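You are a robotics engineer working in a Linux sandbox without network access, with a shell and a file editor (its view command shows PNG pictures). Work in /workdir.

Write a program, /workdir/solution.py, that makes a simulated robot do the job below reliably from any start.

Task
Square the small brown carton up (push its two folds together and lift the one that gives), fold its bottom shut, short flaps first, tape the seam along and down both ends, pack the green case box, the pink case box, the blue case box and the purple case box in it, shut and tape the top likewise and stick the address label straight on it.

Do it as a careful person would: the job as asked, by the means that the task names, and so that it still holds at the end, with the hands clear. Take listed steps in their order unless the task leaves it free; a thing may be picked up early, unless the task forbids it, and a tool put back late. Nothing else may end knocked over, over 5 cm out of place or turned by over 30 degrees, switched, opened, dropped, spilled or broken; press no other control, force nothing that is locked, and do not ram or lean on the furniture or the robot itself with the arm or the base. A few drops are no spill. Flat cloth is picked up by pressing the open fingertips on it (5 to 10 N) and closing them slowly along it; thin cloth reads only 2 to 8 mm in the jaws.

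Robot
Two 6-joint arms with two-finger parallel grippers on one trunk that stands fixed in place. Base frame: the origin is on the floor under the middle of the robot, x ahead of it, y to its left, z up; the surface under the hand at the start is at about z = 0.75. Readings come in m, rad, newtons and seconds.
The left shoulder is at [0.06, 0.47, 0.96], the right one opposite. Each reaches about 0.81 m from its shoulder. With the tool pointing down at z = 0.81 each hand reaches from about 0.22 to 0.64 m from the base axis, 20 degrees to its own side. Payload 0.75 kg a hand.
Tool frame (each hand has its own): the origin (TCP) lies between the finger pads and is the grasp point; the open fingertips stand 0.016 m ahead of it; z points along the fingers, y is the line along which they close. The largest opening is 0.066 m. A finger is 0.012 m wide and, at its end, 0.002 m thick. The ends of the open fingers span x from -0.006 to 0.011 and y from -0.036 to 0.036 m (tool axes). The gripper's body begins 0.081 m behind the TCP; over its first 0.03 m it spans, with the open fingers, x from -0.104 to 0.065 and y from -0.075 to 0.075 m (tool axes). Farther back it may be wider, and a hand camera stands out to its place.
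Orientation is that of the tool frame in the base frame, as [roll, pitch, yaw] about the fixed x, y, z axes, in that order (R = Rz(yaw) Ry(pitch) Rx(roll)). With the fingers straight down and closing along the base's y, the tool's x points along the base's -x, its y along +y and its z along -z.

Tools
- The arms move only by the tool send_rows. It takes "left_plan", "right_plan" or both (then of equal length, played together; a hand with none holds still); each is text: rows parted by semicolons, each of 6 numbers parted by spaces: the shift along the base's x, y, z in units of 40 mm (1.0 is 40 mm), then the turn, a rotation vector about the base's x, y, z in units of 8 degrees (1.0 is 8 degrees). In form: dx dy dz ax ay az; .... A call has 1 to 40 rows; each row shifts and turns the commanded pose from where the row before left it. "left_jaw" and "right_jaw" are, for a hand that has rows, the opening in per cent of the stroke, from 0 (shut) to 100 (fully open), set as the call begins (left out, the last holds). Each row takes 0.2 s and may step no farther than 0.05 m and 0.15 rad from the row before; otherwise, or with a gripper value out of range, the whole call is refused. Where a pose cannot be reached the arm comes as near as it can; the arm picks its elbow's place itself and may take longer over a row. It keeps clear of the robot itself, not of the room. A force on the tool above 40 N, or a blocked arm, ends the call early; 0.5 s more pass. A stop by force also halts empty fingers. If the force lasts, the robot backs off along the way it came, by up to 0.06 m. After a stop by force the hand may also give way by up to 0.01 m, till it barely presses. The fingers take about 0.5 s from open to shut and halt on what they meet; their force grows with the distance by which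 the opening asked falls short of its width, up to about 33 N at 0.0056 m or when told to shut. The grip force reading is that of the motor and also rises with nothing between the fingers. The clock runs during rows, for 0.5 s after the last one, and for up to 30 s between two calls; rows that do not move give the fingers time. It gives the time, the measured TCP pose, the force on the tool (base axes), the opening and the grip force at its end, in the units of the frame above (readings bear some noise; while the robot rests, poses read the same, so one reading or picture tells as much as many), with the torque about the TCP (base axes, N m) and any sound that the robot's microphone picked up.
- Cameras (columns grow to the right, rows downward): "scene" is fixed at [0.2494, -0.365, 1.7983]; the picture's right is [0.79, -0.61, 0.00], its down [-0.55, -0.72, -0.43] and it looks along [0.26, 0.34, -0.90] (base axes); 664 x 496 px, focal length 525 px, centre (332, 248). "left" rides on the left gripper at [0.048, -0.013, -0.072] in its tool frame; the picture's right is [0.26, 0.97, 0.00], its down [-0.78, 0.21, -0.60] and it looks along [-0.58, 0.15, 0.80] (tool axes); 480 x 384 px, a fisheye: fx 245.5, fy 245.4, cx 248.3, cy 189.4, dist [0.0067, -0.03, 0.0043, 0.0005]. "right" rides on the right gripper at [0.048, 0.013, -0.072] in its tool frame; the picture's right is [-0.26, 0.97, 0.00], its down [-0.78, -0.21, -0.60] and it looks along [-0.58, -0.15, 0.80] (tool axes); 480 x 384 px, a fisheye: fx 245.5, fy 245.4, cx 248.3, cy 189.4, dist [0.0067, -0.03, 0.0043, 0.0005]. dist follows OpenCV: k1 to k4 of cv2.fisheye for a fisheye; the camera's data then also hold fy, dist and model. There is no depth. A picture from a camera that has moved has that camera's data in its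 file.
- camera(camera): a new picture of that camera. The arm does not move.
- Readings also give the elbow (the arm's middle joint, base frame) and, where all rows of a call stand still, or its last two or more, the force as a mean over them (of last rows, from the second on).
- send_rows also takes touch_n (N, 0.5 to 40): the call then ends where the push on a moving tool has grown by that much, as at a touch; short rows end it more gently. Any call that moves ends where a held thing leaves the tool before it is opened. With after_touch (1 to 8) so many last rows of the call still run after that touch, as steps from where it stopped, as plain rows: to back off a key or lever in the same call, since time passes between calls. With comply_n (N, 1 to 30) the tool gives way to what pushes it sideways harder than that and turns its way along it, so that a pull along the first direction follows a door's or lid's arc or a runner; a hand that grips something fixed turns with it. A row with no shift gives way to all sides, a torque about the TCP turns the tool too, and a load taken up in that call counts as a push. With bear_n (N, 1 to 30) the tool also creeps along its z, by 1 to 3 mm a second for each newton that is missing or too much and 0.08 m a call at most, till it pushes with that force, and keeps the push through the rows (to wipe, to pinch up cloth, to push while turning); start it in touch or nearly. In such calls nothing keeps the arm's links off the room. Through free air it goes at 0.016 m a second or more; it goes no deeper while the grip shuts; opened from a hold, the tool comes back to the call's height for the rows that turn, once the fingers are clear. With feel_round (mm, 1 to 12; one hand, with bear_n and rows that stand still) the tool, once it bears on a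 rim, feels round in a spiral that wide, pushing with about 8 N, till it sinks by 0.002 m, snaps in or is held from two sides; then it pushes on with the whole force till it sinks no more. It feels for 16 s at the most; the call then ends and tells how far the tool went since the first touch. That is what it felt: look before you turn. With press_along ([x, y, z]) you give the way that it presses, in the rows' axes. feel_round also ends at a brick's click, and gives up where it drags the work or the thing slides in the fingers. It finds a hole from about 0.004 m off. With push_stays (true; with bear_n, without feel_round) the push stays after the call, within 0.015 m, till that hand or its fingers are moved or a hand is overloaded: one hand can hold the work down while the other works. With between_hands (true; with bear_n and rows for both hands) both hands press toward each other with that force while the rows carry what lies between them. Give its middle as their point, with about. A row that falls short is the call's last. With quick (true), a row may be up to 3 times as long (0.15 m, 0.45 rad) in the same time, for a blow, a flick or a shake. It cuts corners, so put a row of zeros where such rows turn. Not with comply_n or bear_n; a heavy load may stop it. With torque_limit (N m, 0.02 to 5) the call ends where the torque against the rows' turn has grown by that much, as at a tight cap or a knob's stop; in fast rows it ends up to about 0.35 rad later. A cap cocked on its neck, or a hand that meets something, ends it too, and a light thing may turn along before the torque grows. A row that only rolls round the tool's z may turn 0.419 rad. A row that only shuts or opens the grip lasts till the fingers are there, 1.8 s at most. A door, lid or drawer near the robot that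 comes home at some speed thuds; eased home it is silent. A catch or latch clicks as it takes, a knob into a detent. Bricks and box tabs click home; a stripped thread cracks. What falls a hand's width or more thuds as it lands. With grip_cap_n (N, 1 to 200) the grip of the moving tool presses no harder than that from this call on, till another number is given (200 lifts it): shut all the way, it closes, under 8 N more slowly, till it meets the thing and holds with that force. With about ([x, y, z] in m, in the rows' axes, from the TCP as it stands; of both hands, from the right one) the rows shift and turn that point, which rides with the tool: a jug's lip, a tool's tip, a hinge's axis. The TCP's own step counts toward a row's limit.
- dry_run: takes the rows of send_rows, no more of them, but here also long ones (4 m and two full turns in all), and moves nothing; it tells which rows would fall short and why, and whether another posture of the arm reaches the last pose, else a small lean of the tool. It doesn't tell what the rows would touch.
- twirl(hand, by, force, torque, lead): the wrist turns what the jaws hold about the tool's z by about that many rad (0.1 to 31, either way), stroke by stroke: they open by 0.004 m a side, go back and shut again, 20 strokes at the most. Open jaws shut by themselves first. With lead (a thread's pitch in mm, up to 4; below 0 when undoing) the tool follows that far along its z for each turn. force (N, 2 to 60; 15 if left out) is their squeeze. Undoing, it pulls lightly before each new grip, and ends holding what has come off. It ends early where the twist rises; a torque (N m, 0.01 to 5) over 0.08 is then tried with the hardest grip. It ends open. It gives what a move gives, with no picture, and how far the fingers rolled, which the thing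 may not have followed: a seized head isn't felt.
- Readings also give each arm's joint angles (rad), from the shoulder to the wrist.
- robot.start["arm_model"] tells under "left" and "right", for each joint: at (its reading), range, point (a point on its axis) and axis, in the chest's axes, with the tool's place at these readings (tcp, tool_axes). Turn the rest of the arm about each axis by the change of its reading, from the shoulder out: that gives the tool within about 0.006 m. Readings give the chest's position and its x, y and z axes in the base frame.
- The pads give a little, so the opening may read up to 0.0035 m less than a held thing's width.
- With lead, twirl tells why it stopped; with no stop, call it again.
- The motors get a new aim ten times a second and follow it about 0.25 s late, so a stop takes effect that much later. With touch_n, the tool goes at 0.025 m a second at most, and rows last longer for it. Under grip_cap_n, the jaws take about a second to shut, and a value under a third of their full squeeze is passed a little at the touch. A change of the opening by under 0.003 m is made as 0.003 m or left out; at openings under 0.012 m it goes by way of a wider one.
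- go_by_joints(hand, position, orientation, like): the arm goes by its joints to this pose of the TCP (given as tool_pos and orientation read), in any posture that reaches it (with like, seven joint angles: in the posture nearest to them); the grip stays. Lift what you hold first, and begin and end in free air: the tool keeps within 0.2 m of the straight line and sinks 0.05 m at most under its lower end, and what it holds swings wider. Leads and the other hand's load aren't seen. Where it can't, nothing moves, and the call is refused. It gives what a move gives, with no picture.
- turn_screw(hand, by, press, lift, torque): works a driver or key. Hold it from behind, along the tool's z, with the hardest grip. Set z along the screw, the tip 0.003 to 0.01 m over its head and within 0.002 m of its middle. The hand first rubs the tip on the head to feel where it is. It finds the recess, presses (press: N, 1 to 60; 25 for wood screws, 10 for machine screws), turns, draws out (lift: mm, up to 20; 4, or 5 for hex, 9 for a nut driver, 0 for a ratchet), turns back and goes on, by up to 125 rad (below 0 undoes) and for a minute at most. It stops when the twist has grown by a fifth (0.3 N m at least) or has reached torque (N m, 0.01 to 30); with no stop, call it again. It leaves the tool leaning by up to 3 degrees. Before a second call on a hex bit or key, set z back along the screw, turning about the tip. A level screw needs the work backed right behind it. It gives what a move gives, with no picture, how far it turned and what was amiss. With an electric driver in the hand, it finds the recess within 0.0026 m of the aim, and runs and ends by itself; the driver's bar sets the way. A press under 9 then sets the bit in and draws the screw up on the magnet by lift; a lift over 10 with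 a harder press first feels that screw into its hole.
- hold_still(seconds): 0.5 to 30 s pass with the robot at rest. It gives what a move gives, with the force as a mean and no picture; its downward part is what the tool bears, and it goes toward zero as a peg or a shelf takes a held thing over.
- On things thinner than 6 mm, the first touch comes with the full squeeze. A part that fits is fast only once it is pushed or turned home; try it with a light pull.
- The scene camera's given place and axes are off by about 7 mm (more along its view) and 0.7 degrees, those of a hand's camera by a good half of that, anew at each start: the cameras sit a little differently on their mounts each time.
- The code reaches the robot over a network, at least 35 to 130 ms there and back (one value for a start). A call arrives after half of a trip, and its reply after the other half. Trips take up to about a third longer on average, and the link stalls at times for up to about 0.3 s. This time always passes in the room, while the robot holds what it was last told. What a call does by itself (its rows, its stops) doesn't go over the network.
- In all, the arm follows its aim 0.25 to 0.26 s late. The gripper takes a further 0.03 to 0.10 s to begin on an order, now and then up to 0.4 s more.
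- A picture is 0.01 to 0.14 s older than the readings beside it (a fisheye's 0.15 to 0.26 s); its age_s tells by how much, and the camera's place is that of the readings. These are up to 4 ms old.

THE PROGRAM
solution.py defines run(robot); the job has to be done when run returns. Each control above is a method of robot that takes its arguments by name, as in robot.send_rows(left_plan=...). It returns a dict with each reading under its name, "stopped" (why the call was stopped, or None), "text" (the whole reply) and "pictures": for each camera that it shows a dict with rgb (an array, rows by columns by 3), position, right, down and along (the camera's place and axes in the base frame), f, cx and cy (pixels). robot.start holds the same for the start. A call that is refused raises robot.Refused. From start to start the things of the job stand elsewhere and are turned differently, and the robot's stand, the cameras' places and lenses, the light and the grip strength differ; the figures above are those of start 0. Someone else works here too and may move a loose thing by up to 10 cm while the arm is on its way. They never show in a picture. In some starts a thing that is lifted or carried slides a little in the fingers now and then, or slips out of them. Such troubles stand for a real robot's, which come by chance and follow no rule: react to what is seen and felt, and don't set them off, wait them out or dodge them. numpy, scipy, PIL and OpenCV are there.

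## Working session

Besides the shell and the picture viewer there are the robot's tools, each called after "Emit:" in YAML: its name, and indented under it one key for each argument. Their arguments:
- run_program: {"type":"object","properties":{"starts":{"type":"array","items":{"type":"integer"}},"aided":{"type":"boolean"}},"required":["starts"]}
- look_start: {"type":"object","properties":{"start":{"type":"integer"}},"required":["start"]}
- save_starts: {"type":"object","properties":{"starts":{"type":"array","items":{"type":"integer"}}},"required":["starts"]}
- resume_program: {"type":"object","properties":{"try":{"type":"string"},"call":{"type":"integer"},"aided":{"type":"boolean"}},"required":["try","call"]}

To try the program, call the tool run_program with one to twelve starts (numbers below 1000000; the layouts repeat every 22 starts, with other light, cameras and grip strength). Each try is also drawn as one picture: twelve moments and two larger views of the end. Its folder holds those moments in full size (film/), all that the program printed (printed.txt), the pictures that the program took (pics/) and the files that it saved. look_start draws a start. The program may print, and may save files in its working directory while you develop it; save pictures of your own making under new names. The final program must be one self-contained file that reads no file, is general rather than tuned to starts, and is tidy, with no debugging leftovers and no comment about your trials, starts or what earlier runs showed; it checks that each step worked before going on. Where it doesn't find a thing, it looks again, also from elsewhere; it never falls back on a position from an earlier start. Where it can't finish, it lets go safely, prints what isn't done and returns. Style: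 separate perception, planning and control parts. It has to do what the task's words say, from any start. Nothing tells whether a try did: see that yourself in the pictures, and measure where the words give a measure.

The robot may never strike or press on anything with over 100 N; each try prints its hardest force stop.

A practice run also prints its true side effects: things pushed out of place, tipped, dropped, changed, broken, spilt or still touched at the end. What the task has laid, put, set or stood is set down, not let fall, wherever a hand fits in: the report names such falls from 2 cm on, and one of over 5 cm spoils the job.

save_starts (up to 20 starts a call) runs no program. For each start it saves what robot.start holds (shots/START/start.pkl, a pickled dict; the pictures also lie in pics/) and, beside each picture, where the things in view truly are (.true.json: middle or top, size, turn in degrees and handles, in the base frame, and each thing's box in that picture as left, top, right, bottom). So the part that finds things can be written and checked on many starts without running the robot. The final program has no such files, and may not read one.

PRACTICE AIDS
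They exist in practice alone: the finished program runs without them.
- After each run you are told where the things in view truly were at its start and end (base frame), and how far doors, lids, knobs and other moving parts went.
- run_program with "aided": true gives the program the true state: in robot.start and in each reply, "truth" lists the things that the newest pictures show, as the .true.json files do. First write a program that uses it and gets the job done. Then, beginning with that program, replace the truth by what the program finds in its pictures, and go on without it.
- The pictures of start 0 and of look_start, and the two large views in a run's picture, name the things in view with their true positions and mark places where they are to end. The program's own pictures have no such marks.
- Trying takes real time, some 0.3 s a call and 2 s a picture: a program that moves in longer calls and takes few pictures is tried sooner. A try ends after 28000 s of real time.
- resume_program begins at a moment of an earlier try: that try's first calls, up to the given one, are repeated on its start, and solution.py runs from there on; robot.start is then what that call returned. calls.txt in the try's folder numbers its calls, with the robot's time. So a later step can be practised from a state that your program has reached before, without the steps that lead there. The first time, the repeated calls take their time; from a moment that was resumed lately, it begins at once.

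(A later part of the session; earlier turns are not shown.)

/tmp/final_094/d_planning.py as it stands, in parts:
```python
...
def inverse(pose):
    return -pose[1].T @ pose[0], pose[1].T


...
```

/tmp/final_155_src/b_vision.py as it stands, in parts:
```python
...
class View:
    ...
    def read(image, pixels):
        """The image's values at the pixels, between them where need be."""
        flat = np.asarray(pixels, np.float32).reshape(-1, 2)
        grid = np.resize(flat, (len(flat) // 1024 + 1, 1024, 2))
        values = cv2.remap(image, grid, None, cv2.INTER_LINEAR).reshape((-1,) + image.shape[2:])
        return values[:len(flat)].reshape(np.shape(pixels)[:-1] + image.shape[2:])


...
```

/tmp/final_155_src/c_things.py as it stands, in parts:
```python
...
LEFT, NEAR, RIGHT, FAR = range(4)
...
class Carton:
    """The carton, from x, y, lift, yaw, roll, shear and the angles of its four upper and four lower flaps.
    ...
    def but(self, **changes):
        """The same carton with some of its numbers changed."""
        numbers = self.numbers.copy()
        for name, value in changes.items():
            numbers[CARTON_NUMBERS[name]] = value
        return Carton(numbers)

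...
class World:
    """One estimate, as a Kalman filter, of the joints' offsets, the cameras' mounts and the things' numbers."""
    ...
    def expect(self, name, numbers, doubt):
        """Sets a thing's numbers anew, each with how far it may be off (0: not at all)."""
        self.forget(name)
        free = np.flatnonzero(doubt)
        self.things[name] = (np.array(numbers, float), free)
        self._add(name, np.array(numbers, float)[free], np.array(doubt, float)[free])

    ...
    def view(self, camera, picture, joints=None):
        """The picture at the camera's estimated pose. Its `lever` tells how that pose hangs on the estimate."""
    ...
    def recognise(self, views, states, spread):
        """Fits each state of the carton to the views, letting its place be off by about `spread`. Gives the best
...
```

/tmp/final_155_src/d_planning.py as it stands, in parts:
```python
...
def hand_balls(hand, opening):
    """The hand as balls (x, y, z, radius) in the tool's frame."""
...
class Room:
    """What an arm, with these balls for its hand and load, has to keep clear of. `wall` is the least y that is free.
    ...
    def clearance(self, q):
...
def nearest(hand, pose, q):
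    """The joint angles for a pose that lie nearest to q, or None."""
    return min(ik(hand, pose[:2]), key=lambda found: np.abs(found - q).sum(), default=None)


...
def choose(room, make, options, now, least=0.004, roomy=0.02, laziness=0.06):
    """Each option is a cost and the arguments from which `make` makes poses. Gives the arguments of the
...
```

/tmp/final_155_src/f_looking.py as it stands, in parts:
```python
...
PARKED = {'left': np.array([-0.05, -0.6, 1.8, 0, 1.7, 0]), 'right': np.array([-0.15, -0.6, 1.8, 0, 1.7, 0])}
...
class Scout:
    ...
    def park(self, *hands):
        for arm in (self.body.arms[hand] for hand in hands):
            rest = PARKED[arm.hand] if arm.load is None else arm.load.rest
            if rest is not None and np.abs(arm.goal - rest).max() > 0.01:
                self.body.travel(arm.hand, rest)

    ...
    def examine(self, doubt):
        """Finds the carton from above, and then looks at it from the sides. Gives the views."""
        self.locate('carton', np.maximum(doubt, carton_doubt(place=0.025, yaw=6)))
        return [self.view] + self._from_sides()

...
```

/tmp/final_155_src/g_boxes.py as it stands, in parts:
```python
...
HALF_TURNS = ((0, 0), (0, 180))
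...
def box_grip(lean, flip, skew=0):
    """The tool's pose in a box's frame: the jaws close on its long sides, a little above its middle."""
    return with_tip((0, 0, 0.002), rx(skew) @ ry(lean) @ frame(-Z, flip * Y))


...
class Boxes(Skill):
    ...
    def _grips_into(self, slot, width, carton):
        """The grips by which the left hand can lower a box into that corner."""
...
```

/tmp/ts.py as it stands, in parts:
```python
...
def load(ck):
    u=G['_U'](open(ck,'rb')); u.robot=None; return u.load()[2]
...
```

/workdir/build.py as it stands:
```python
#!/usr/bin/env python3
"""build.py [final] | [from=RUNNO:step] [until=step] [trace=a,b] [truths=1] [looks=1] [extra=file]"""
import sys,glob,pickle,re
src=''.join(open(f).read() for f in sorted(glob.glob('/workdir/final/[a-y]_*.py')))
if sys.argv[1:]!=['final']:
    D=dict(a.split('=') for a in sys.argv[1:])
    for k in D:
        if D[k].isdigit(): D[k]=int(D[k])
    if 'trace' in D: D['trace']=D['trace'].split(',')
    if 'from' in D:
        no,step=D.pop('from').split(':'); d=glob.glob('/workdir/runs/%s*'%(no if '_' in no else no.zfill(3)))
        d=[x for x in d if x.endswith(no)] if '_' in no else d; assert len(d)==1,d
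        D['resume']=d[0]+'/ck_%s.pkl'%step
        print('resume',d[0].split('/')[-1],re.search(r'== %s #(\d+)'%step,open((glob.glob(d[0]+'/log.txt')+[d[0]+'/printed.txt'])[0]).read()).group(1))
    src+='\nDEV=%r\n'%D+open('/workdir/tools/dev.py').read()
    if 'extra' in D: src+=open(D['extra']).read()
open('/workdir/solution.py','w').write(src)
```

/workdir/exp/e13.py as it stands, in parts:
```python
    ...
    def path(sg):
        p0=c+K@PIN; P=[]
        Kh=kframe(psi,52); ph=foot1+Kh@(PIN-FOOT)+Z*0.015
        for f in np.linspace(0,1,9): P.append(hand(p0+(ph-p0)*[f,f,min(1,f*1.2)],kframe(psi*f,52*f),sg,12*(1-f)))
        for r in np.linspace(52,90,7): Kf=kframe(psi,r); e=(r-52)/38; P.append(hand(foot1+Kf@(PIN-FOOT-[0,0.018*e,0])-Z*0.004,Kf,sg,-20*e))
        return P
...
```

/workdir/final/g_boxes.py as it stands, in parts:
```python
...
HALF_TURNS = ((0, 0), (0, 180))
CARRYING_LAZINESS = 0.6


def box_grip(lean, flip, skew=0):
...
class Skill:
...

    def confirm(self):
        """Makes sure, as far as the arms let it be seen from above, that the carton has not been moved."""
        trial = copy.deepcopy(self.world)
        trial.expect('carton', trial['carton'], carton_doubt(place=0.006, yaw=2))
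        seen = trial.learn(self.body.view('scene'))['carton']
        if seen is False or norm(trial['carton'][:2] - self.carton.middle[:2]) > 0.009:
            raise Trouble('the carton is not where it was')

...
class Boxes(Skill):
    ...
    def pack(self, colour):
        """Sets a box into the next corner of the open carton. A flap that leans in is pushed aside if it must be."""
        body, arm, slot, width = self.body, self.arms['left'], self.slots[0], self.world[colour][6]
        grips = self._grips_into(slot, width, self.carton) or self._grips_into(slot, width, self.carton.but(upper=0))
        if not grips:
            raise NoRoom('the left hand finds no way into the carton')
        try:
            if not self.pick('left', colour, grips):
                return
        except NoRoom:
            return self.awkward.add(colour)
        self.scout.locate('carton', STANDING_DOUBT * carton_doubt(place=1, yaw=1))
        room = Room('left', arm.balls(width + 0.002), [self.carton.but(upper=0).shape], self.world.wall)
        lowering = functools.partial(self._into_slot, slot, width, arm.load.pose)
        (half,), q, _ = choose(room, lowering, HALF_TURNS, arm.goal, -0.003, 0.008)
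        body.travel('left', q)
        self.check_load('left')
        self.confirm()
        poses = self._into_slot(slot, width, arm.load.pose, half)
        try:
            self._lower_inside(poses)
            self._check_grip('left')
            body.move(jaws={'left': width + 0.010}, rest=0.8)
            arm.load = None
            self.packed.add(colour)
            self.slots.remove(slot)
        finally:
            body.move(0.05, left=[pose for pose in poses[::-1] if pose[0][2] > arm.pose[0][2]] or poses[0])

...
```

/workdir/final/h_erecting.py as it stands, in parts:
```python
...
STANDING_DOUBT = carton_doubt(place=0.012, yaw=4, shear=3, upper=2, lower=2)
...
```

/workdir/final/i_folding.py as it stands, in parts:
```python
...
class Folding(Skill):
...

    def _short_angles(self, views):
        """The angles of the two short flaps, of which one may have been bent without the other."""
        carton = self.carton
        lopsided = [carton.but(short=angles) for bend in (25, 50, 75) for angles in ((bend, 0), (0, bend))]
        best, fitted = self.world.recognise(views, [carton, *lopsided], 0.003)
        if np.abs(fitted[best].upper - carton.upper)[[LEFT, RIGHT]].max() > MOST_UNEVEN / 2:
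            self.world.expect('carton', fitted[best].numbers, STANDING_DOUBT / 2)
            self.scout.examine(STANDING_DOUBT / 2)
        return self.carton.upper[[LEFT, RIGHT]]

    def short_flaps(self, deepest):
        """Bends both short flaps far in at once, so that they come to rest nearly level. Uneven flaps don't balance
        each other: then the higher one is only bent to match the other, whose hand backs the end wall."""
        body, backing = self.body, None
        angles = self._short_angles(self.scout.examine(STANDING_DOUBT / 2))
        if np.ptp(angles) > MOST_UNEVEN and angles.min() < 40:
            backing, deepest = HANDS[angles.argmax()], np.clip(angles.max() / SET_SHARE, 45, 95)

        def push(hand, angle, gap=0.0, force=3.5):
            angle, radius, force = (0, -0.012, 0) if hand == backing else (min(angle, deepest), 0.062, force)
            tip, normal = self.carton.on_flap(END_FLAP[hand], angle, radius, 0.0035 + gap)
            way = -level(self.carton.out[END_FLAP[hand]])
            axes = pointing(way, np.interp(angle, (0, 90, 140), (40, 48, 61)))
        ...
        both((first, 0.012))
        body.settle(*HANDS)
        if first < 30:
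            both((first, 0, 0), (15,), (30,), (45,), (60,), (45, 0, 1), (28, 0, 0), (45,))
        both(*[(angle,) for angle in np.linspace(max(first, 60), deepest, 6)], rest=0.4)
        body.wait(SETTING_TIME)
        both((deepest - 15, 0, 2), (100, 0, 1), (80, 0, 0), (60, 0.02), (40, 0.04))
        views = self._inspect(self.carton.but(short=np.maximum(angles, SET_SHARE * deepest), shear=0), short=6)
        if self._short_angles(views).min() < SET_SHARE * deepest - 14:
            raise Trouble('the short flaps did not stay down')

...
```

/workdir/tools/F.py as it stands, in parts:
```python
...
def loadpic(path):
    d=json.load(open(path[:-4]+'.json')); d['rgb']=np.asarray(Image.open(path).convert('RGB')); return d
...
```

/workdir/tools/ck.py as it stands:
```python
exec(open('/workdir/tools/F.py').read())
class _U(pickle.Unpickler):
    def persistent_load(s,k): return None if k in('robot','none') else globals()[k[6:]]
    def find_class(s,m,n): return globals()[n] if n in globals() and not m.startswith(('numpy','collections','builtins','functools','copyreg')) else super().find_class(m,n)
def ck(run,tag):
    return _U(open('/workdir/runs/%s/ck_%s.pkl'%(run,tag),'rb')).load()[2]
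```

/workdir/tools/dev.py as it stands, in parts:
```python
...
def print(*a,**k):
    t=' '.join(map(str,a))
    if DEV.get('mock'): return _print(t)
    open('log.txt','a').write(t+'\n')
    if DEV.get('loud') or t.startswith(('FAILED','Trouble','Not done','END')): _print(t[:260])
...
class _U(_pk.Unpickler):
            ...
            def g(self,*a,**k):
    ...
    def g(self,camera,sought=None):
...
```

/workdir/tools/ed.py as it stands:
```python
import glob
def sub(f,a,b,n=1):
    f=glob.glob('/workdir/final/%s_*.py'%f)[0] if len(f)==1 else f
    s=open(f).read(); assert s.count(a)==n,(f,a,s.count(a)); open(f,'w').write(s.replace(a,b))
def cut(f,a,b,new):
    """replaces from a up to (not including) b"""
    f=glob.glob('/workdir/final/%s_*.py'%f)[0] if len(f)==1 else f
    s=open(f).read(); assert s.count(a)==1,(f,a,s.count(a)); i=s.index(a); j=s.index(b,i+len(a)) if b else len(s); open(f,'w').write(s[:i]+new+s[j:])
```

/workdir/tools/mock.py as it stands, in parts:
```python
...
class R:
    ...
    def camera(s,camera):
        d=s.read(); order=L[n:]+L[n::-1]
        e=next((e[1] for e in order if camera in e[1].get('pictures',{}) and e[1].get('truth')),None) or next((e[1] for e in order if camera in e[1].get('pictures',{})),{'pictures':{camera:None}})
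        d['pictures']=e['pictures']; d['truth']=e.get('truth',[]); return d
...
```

View /workdir/view/a.png

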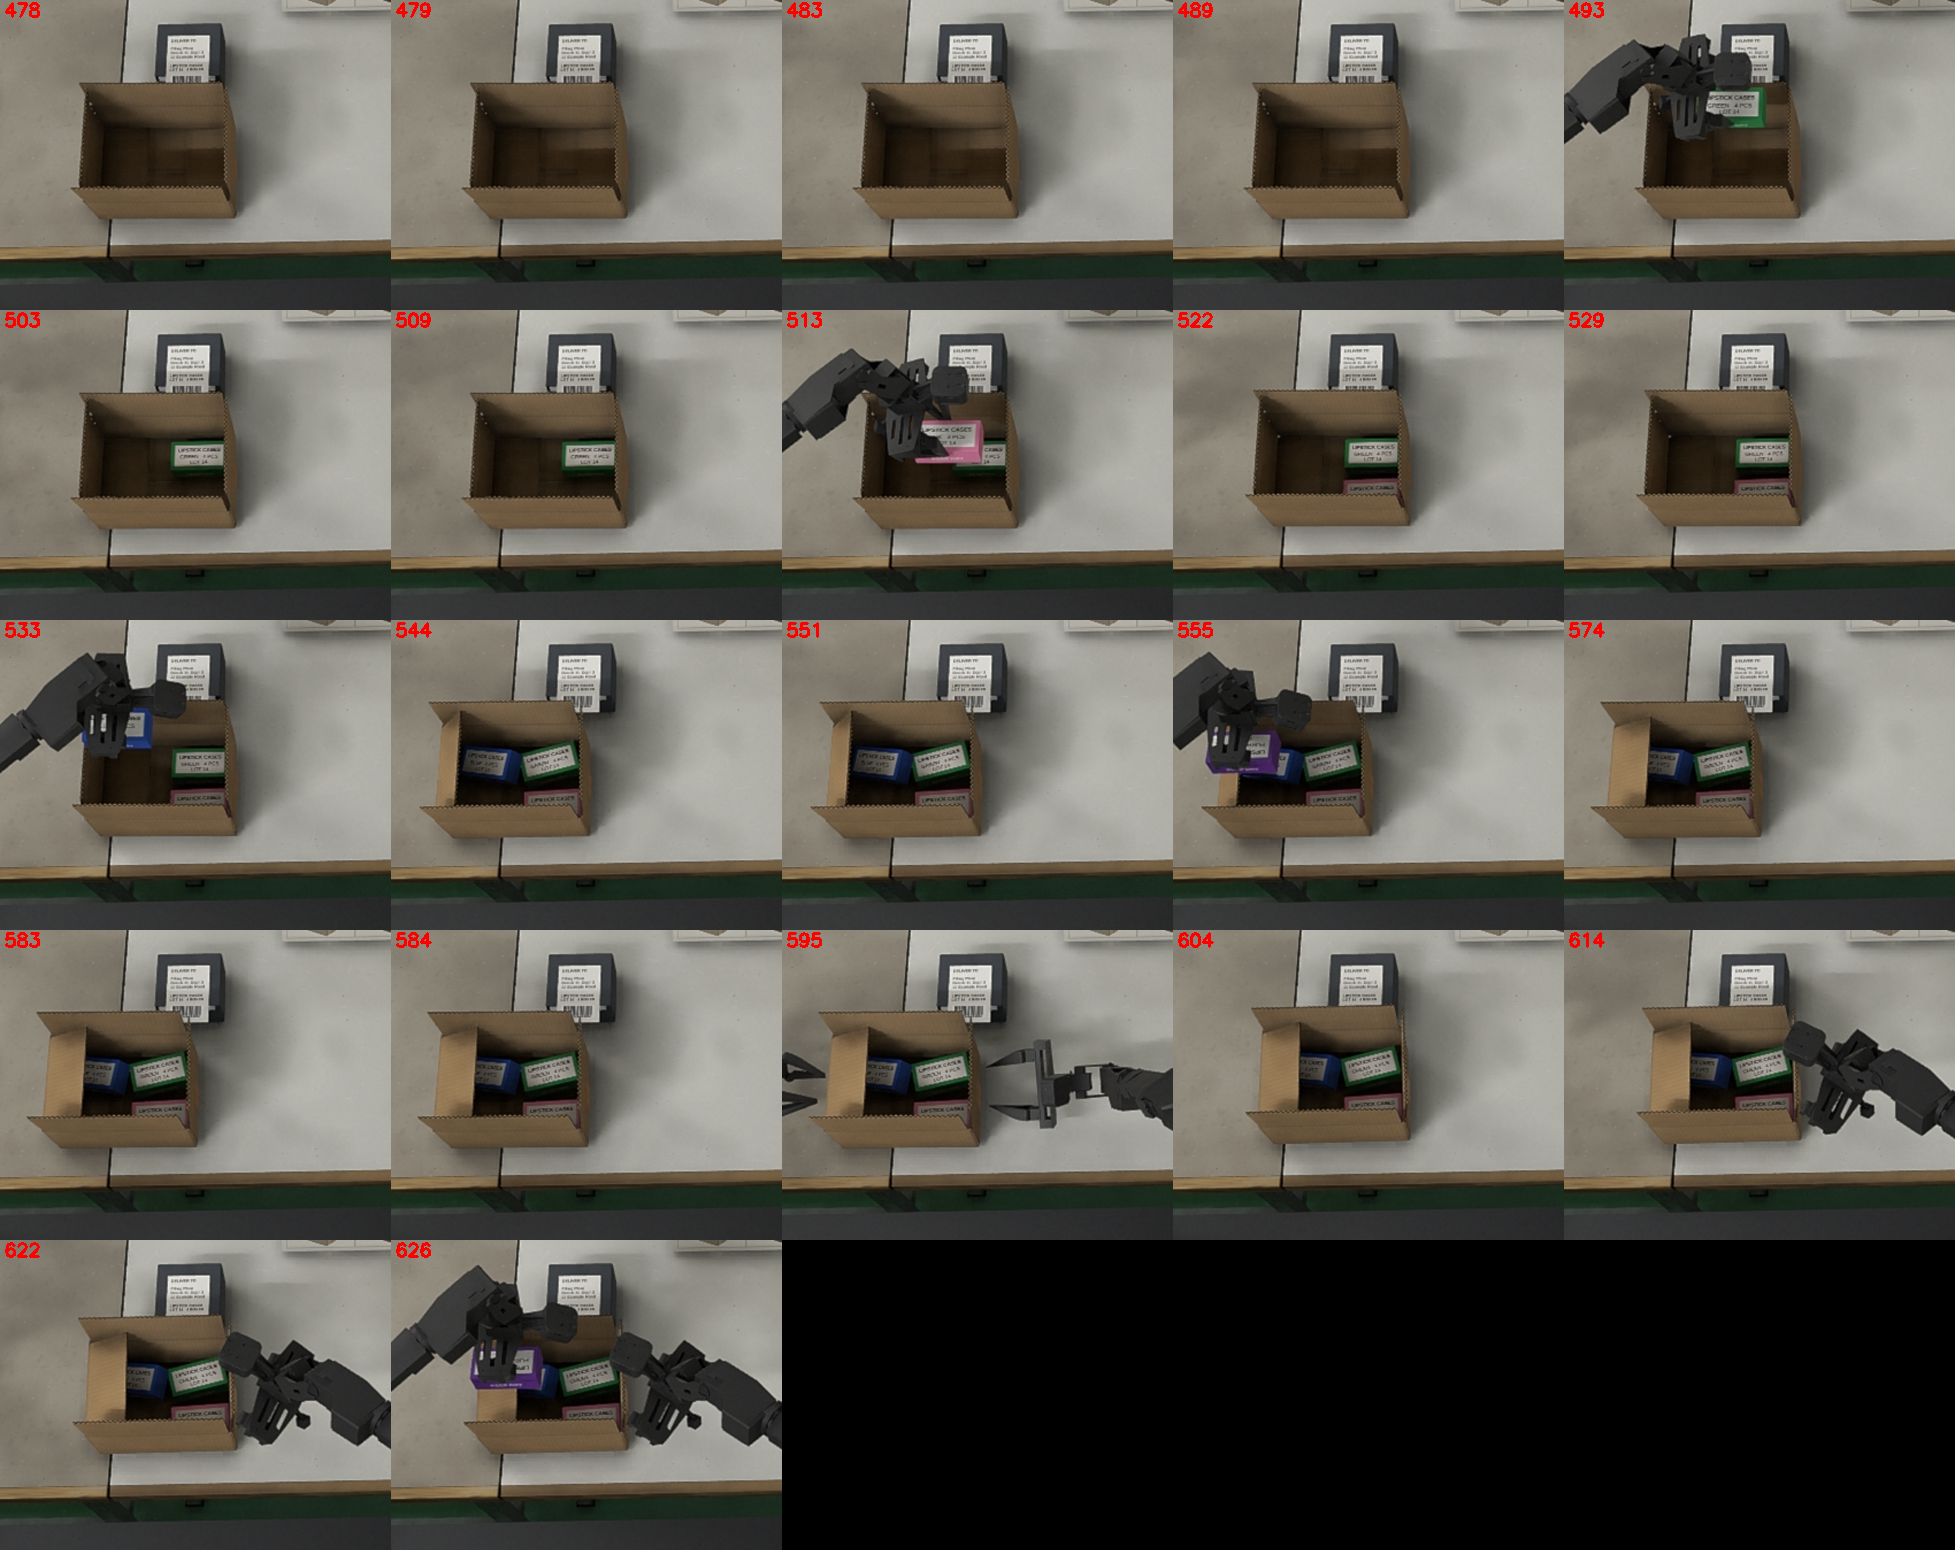

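```bash
cd /workdir && grep -n "def choose" -A32 final/d_planning.py; grep -n "def pick" -A40 final/g_boxes.py; cat > /tmp/gr.py <<'E'
exec(open('/workdir/tools/ck.py').read())
import re
S=ck('151_start129','pink'); b=S['boxes']; c=b.carton; print(c.numbers, 'blue',b.world['blue'],'purple',b.world['purple'])
for up in (0,6):
  cc=c.but(upper=[up,0,0,0])
  for slot in ((1,-1),(1,1),(-1,-1),(-1,1)):
    room=Room('left',hand_balls('left',.062),[cc.shape],b.world.wall); o=[]
    for lean in range(-30,31,6):
        make=functools.partial(b._into_slot,slot,.054,inverse(box_grip(lean,1)))
        try:
            a,q,cost=choose(room,make,HALF_TURNS,PARKED['left'],-.004,.008); cl=[]
            for p in make(*a): q=nearest('left',p,q); cl.append(room.clearance(q))
            o.append('%d:h%d %.0fmm c%.1f'%(lean,a[0],min(cl)*1e3,cost))
        except NoRoom: pass
    print(up,slot,' | '.join(o))
E
python3 /tmp/gr.py; grep -h -A6 "== pink #" runs/151_start129/log.txt runs/136_start107/log.txt | cut -c1-120; sed -n 533,545p runs/157_start173/calls.txt | tr '\n' ';'
```

```text
144:def choose(room, make, options, now, least=0.004, roomy=0.02, laziness=0.06):
145-    """Each option is a cost and the arguments from which `make` makes poses. Gives the arguments of the
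146-    best one that the arm can follow in the clear, the joint angles with which it begins, and its whole cost."""
147-    hand = room.hand
148-    runs = [(cost + 2 * max(strain(hand, q) for q in run) + laziness * np.abs(run[0] - now).sum(), run, arguments)
149-            for cost, *arguments in options for run in postures(hand, make(*arguments))]
150-    best, result = np.inf, None
151-    for cost, run, arguments in sorted(runs, key=lambda r: r[0]):
152-        if cost >= best:
153-            break
154-        clearance = min(room.clearance(q) for q in run)
155-        cost += 2 * max(0, 1 - (clearance - least) / roomy) ** 2
156-        if clearance >= least and cost < best:
157-            best, result = cost, (arguments, run[0], cost)
158-    if result is None:
159-        raise NoRoom(f'the {hand} hand has no room for the next move')
160-    return result
161-
162-
163-def free_way(room, start, goal, margin=0.025):
164-    """Joint angles to pass on the way from start to goal. Near either end less than the margin will do."""
165-    hand, rng = room.hand, np.random.default_rng(0)
166-    ends = [(fk(hand, q), min(margin, room.clearance(q))) for q in (start, goal)]
167-
168-    def clear(a, b):
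169-        count = math.ceil(max((np.abs(b - a) * [6, 6, 5, 2, 2, 1.5]).max() / 0.2, 1))
170-        for q in np.linspace(a, b, count + 1)[rng.permutation(count + 1)]:
171-            at = fk(hand, q)[0]
172-            if room.clearance(q) < min([margin] + [c + 0.2 * norm(at - pose[0]) for pose, c in ends]) - 0.002:
173-                return False
174-        return True
175-
176-    stops = [start, goal]
187:    def pick(self, hand, colour, grips):
188-        """Takes the box up by one of those grips; tells whether it lay there and is held now."""
189-        body, arm = self.body, self.arms[hand]
190-        before = self.world[colour]
191-        grip = body.approach(hand, functools.partial(self._to_box, colour), grips, WIDE, 0.002, without=[colour])
192-        body.settle(hand, within=0.003, tries=1)
193-        if not self.still_there(colour, before, hand, 'scene'):
194-            return False
195-        poses = self._to_box(colour, *grip)
196-        body.move(**{hand: poses[1]})
197-        body.settle(hand)
198-        if not (self.still_there(colour, self.world[colour], hand, leave=(hand, poses[0]))
199-                and self.reach_in(hand, poses[2], poses[0])):
200-            return False
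201-        body.move(jaws={hand: 0}, grip=BOX_GRIP, rest=1.2)
202-        if abs(arm.gap - before[6]) > 0.005:
203-            widths = [width for width in BOX[1:] if abs(arm.gap - width) <= 0.005]
204-            body.move(jaws={hand: WIDE}, rest=0.6)
205-            body.move(**{hand: poses[3]})
206-            if widths:
207-                # From afar a box on its broad side and one on its narrow side can look alike; the jaws tell.
208-                box = resting_box(*self.world[colour][[0, 1, 3]], widths[0], before[4])
209-                self.world.expect(colour, box, 2 * LYING_DOUBT)
210-                return False
211-            self.world.forget(colour)
212-            self.world.fallen.add(colour)
213-            raise Trouble(f'the {colour} box was not gripped')
214-        held = compose(inverse(arm.pose), rigid_pose(self.world[colour]))
215-        arm.load = Load(colour, (held[0] * [1, 0, 1], box_grip(*grip[:2])[1].T),
216-                        Shape.block((0, 0, 0), box_size(before[6]), colour), box_balls(before[6]), BOX_WEIGHT)
217-        self.origins[colour] = self.world[colour]
218-        self.world.forget(colour)
219-        self.scout.lying.discard(colour)
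220-        body.move(**{hand: poses[3]}, rest=0.6)
221-        self._check_grip(hand)
222-        return True
223-
224-    def put(self, hand, places):
225-        """Sets the held box on the table at the best of the places, each a cost and the box's numbers."""
226-        body, arm = self.body, self.arms[hand]
227-        make = functools.partial(self._to_place, arm.load.pose)
[ 0.3999  0.0507  0.      0.7647  0.      1.9427  0.2432 -1.9609  0.3455 -0.0471 90.     90.     90.     90.    ] blue [  0.4      0.44     0.769  174.9575   0.       0.       0.054 ] purple [  0.4      0.56     0.769  194.8265   0.       0.       0.054 ]
0 (1, -1) 6:h180 6mm c1.0 | 12:h180 7mm c1.8
0 (1, 1) 6:h180 6mm c1.1 | 12:h180 7mm c2.1
0 (-1, -1) -30:h180 8mm c0.3 | -24:h180 8mm c0.3 | -18:h180 -1mm c1.4 | 12:h0 7mm c1.5 | 18:h0 7mm c0.8 | 24:h0 8mm c0.4 | 30:h0 8mm c0.4
0 (-1, 1) -30:h180 8mm c0.3 | -24:h180 8mm c0.4 | -18:h180 -3mm c2.4 | 18:h0 7mm c1.0 | 24:h0 8mm c0.5 | 30:h0 8mm c0.3
6 (1, -1) 6:h180 -1mm c1.9 | 12:h180 7mm c1.8
6 (1, 1) 6:h180 -2mm c2.1 | 12:h180 7mm c2.1
6 (-1, -1) -30:h180 8mm c0.3 | -24:h180 8mm c0.3 | -18:h180 -1mm c1.4 | 12:h0 7mm c1.5 | 18:h0 7mm c0.8 | 24:h0 8mm c0.4 | 30:h0 1mm c0.7
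6 (-1, 1) -30:h180 8mm c0.3 | -24:h180 8mm c0.4 | -18:h180 -3mm c2.4 | 18:h0 7mm c1.0 | 24:h0 8mm c0.5 | 30:h0 0mm c0.8
== pink #659 t1230
   inside pink None
   inside pink None
    est [400  51 804] yaw 0.7 roll 0 sh 1.9 up [10 -2  0  0]
== recover5 #683 t1276
    est [400  51 804] yaw 0.7 roll 0 sh 1.9 up [10 -2  0  0]
== pink2 #704 t1315
--
== pink #599 t1138
    est [402  48 804] yaw 0.5 roll 0 sh 2.5 up [ 8 -1  0  0]
== blue #620 t1180
   at #620 pack:1917 < <lambda>:2843
   #620  |L tip 420 90 981 e(-1 1 -2) F(-12 15 -6) g63.7
    est [402  48 804] yaw 0.5 roll 0 sh 2.5 up [ 8 -1  0  0]
Trouble at "purple": the left hand finds no way into the carton
533 1062.0 s camera;534 1064.5 s send_rows;535 1065.3 s send_rows;536 1066.2 s send_rows;537 1070.2 s send_rows;538 1071.0 s send_rows;539 1072.2 s send_rows;540 1073.8 s send_rows;541 1079.0 s send_rows;542 1083.5 s send_rows;543 1083.6 s camera;544 1083.8 s camera;545 1085.8 s send_rows;
```

```bash
cd /workdir && cp -r final /tmp/final_157_src && python3 - <<'E'
import sys; sys.path.insert(0,'tools')
from ed import *
cut('i','    def _short_angles','    def short_flaps','')
sub('i','angles = self._short_angles(self.scout','angles = self.short_angles(self.scout')
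sub('i','if self._short_angles(views)','if self.short_angles(views)')
sub('g','''    def confirm(self):
''','''    def short_angles(self, views):
        """The angles of the two short flaps, of which one may have been bent without the other."""
        carton = self.carton
        lopsided = [carton.but(short=angles) for bend in (25, 50, 75) for angles in ((bend, 0), (0, bend))]
        best, fitted = self.world.recognise(views, [carton, *lopsided], 0.003)
        seen = carton.but(short=fitted[best].upper[[LEFT, RIGHT]])
        if np.abs(seen.upper - carton.upper).max() > MOST_FLAP_ERROR:
            self.world.expect('carton', seen.numbers, STANDING_DOUBT / 2)
            self.scout.examine(STANDING_DOUBT / 2)
        return self.carton.upper[[LEFT, RIGHT]]

    def confirm(self):
''')
sub('g','''CARRYING_LAZINESS = 0.6
''','''CARRYING_LAZINESS = 0.6
MOST_FLAP_ERROR = 3.5
''')
sub('g','''        grips = self._grips_into(slot, width, self.carton) or self._grips_into(slot, width, self.carton.but(upper=0))
        if not grips:
''','''        self.short_angles(self.scout.examine(STANDING_DOUBT / 2))
        self.scout.park('right')
        eased = [self.carton.but(upper=np.minimum(self.carton.upper, lean)) for lean in (90, 12, 8, 5, 0)]
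        grips = next(filter(None, (self._grips_into(slot, width, carton) for carton in eased)), None)
        if not grips:
''')
E
cat > /tmp/gr.py <<'E'
exec(open('/workdir/tools/ck.py').read())
S=ck('151_start129','pink'); b=S['boxes']; c=b.carton
for up in (3,5,8,10,12,15,20):
  cc=c.but(upper=[up,-2,0,0]); print(up,[[(g[1],round(g[0],1)) for g in b._grips_into(slot,.054,cc)[::2]] for slot in ((1,-1),(1,1),(-1,-1),(-1,1))])
import re
for run in ('151_start129','136_start107','151_start130'):
    d='/workdir/runs/'+run; marks=re.findall(r'== (\S+) #(\d+)',open(d+'/log.txt').read()); looks=sorted(int(os.path.basename(f)[4:-4]) for f in glob.glob(d+'/look*.pkl'))
    pics={f:cv2.imread(f)[::8,::8].astype(int) for f in glob.glob(d+'/pics/*.png')}
    def at(n):
        W,given,fix,cam,rd=pickle.load(open('%s/look%03d.pkl'%(d,n),'rb')); w=World(); w.__dict__=W; j=cv2.imread('%s/look%03d.jpg'%(d,n))[::8,::8]
        f=min((f for f in pics if cam in f),key=lambda f:np.abs(pics[f]-j).mean()); return w,cam,loadpic(f),rd.get(cam)
    for k,(name,n) in enumerate(marks):
        if name in('slide_to_top_short','bottom_short','slide_to_bottom_tape'):
            mine=[l for l in looks if int(marks[k-1][1])<l<=int(n)]
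            if name!='slide_to_top_short': continue
            L=[at(l) for l in mine[:3]]; w=L[-1][0]; views=[w.view(c,p,r) for _,c,p,r in L]; carton=Carton(w['carton']).but(upper=0)
            best,fit=w.recognise(views,[carton]+[carton.but(short=a) for b in (25,50,75) for a in ((b,0),(0,b))],.003); print(run,''.join(v.camera[0] for v in views),best,np.round(w['carton'][6:10]),np.round(fit[best].upper))
E
(timeout 100 python3 tools/mock2.py 19 > /tmp/m.txt 2>&1 &); python3 /tmp/gr.py; sleep 20; cat /tmp/m.txt; pgrep -f mock2 | wc -l
```

```text
3 [[(6, np.float64(2.1)), (12, np.float64(2.0))], [(6, np.float64(2.2)), (12, np.float64(2.3))], [(-30, np.float64(0.8)), (-24, np.float64(0.7)), (12, np.float64(1.7)), (18, np.float64(1.1)), (24, np.float64(0.8)), (30, np.float64(1.2))], [(-30, np.float64(0.8)), (-24, np.float64(0.8)), (18, np.float64(1.3)), (24, np.float64(0.9)), (30, np.float64(1.2))]]
5 [[(12, np.float64(2.0))], [(12, np.float64(2.3))], [(-30, np.float64(0.8)), (-24, np.float64(0.7)), (12, np.float64(1.7)), (18, np.float64(1.1)), (24, np.float64(0.8)), (30, np.float64(2.0))], [(-30, np.float64(0.8)), (-24, np.float64(0.8)), (18, np.float64(1.3)), (24, np.float64(0.9)), (30, np.float64(2.1))]]
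8 [[(12, np.float64(2.0))], [(12, np.float64(2.4))], [(-30, np.float64(0.8)), (-24, np.float64(0.7)), (12, np.float64(1.7)), (18, np.float64(1.1)), (24, np.float64(0.8))], [(-30, np.float64(0.8)), (-24, np.float64(0.8)), (18, np.float64(1.3)), (24, np.float64(0.9))]]
10 [[(12, np.float64(2.5))], [(12, np.float64(3.0))], [(-30, np.float64(0.8)), (-24, np.float64(0.7)), (12, np.float64(1.7)), (18, np.float64(1.1)), (24, np.float64(1.2))], [(-30, np.float64(0.8)), (-24, np.float64(0.8)), (18, np.float64(1.3)), (24, np.float64(1.2))]]
12 [[(12, np.float64(3.4))], [(12, np.float64(4.2))], [(-30, np.float64(0.8)), (-24, np.float64(0.7)), (12, np.float64(1.7)), (18, np.float64(1.1)), (24, np.float64(1.9))], [(-30, np.float64(0.8)), (-24, np.float64(0.8)), (18, np.float64(1.3)), (24, np.float64(1.8))]]
15 [[], [], [(-30, np.float64(0.8)), (-24, np.float64(0.7)), (12, np.float64(1.7)), (18, np.float64(1.1))], [(-30, np.float64(0.8)), (-24, np.float64(0.8)), (18, np.float64(1.4))]]
20 [[], [], [(-30, np.float64(0.8)), (-24, np.float64(0.7)), (12, np.float64(1.7))], [(-30, np.float64(0.8)), (-24, np.float64(0.8))]]
151_start129 slr 0 [ 9. -3. -1.  0.] [ 7. -4. -1. -0.]
151_start130 slr 0 [ 1. -1.  0. -1.] [ 1. -2.  1. -1.]
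130 0
```

```bash
cd /workdir && ./build.py final && python3 -m py_compile solution.py && awk 'length>120' solution.py | wc -l && grep -c -E "DEV|pickle|open\(|truth|_short_angles" solution.py; md5sum solution.py; cp solution.py /tmp/final_158.py
```

```text
0
0
7d34d21c335e40ad7facff0d20b71325  solution.py
```

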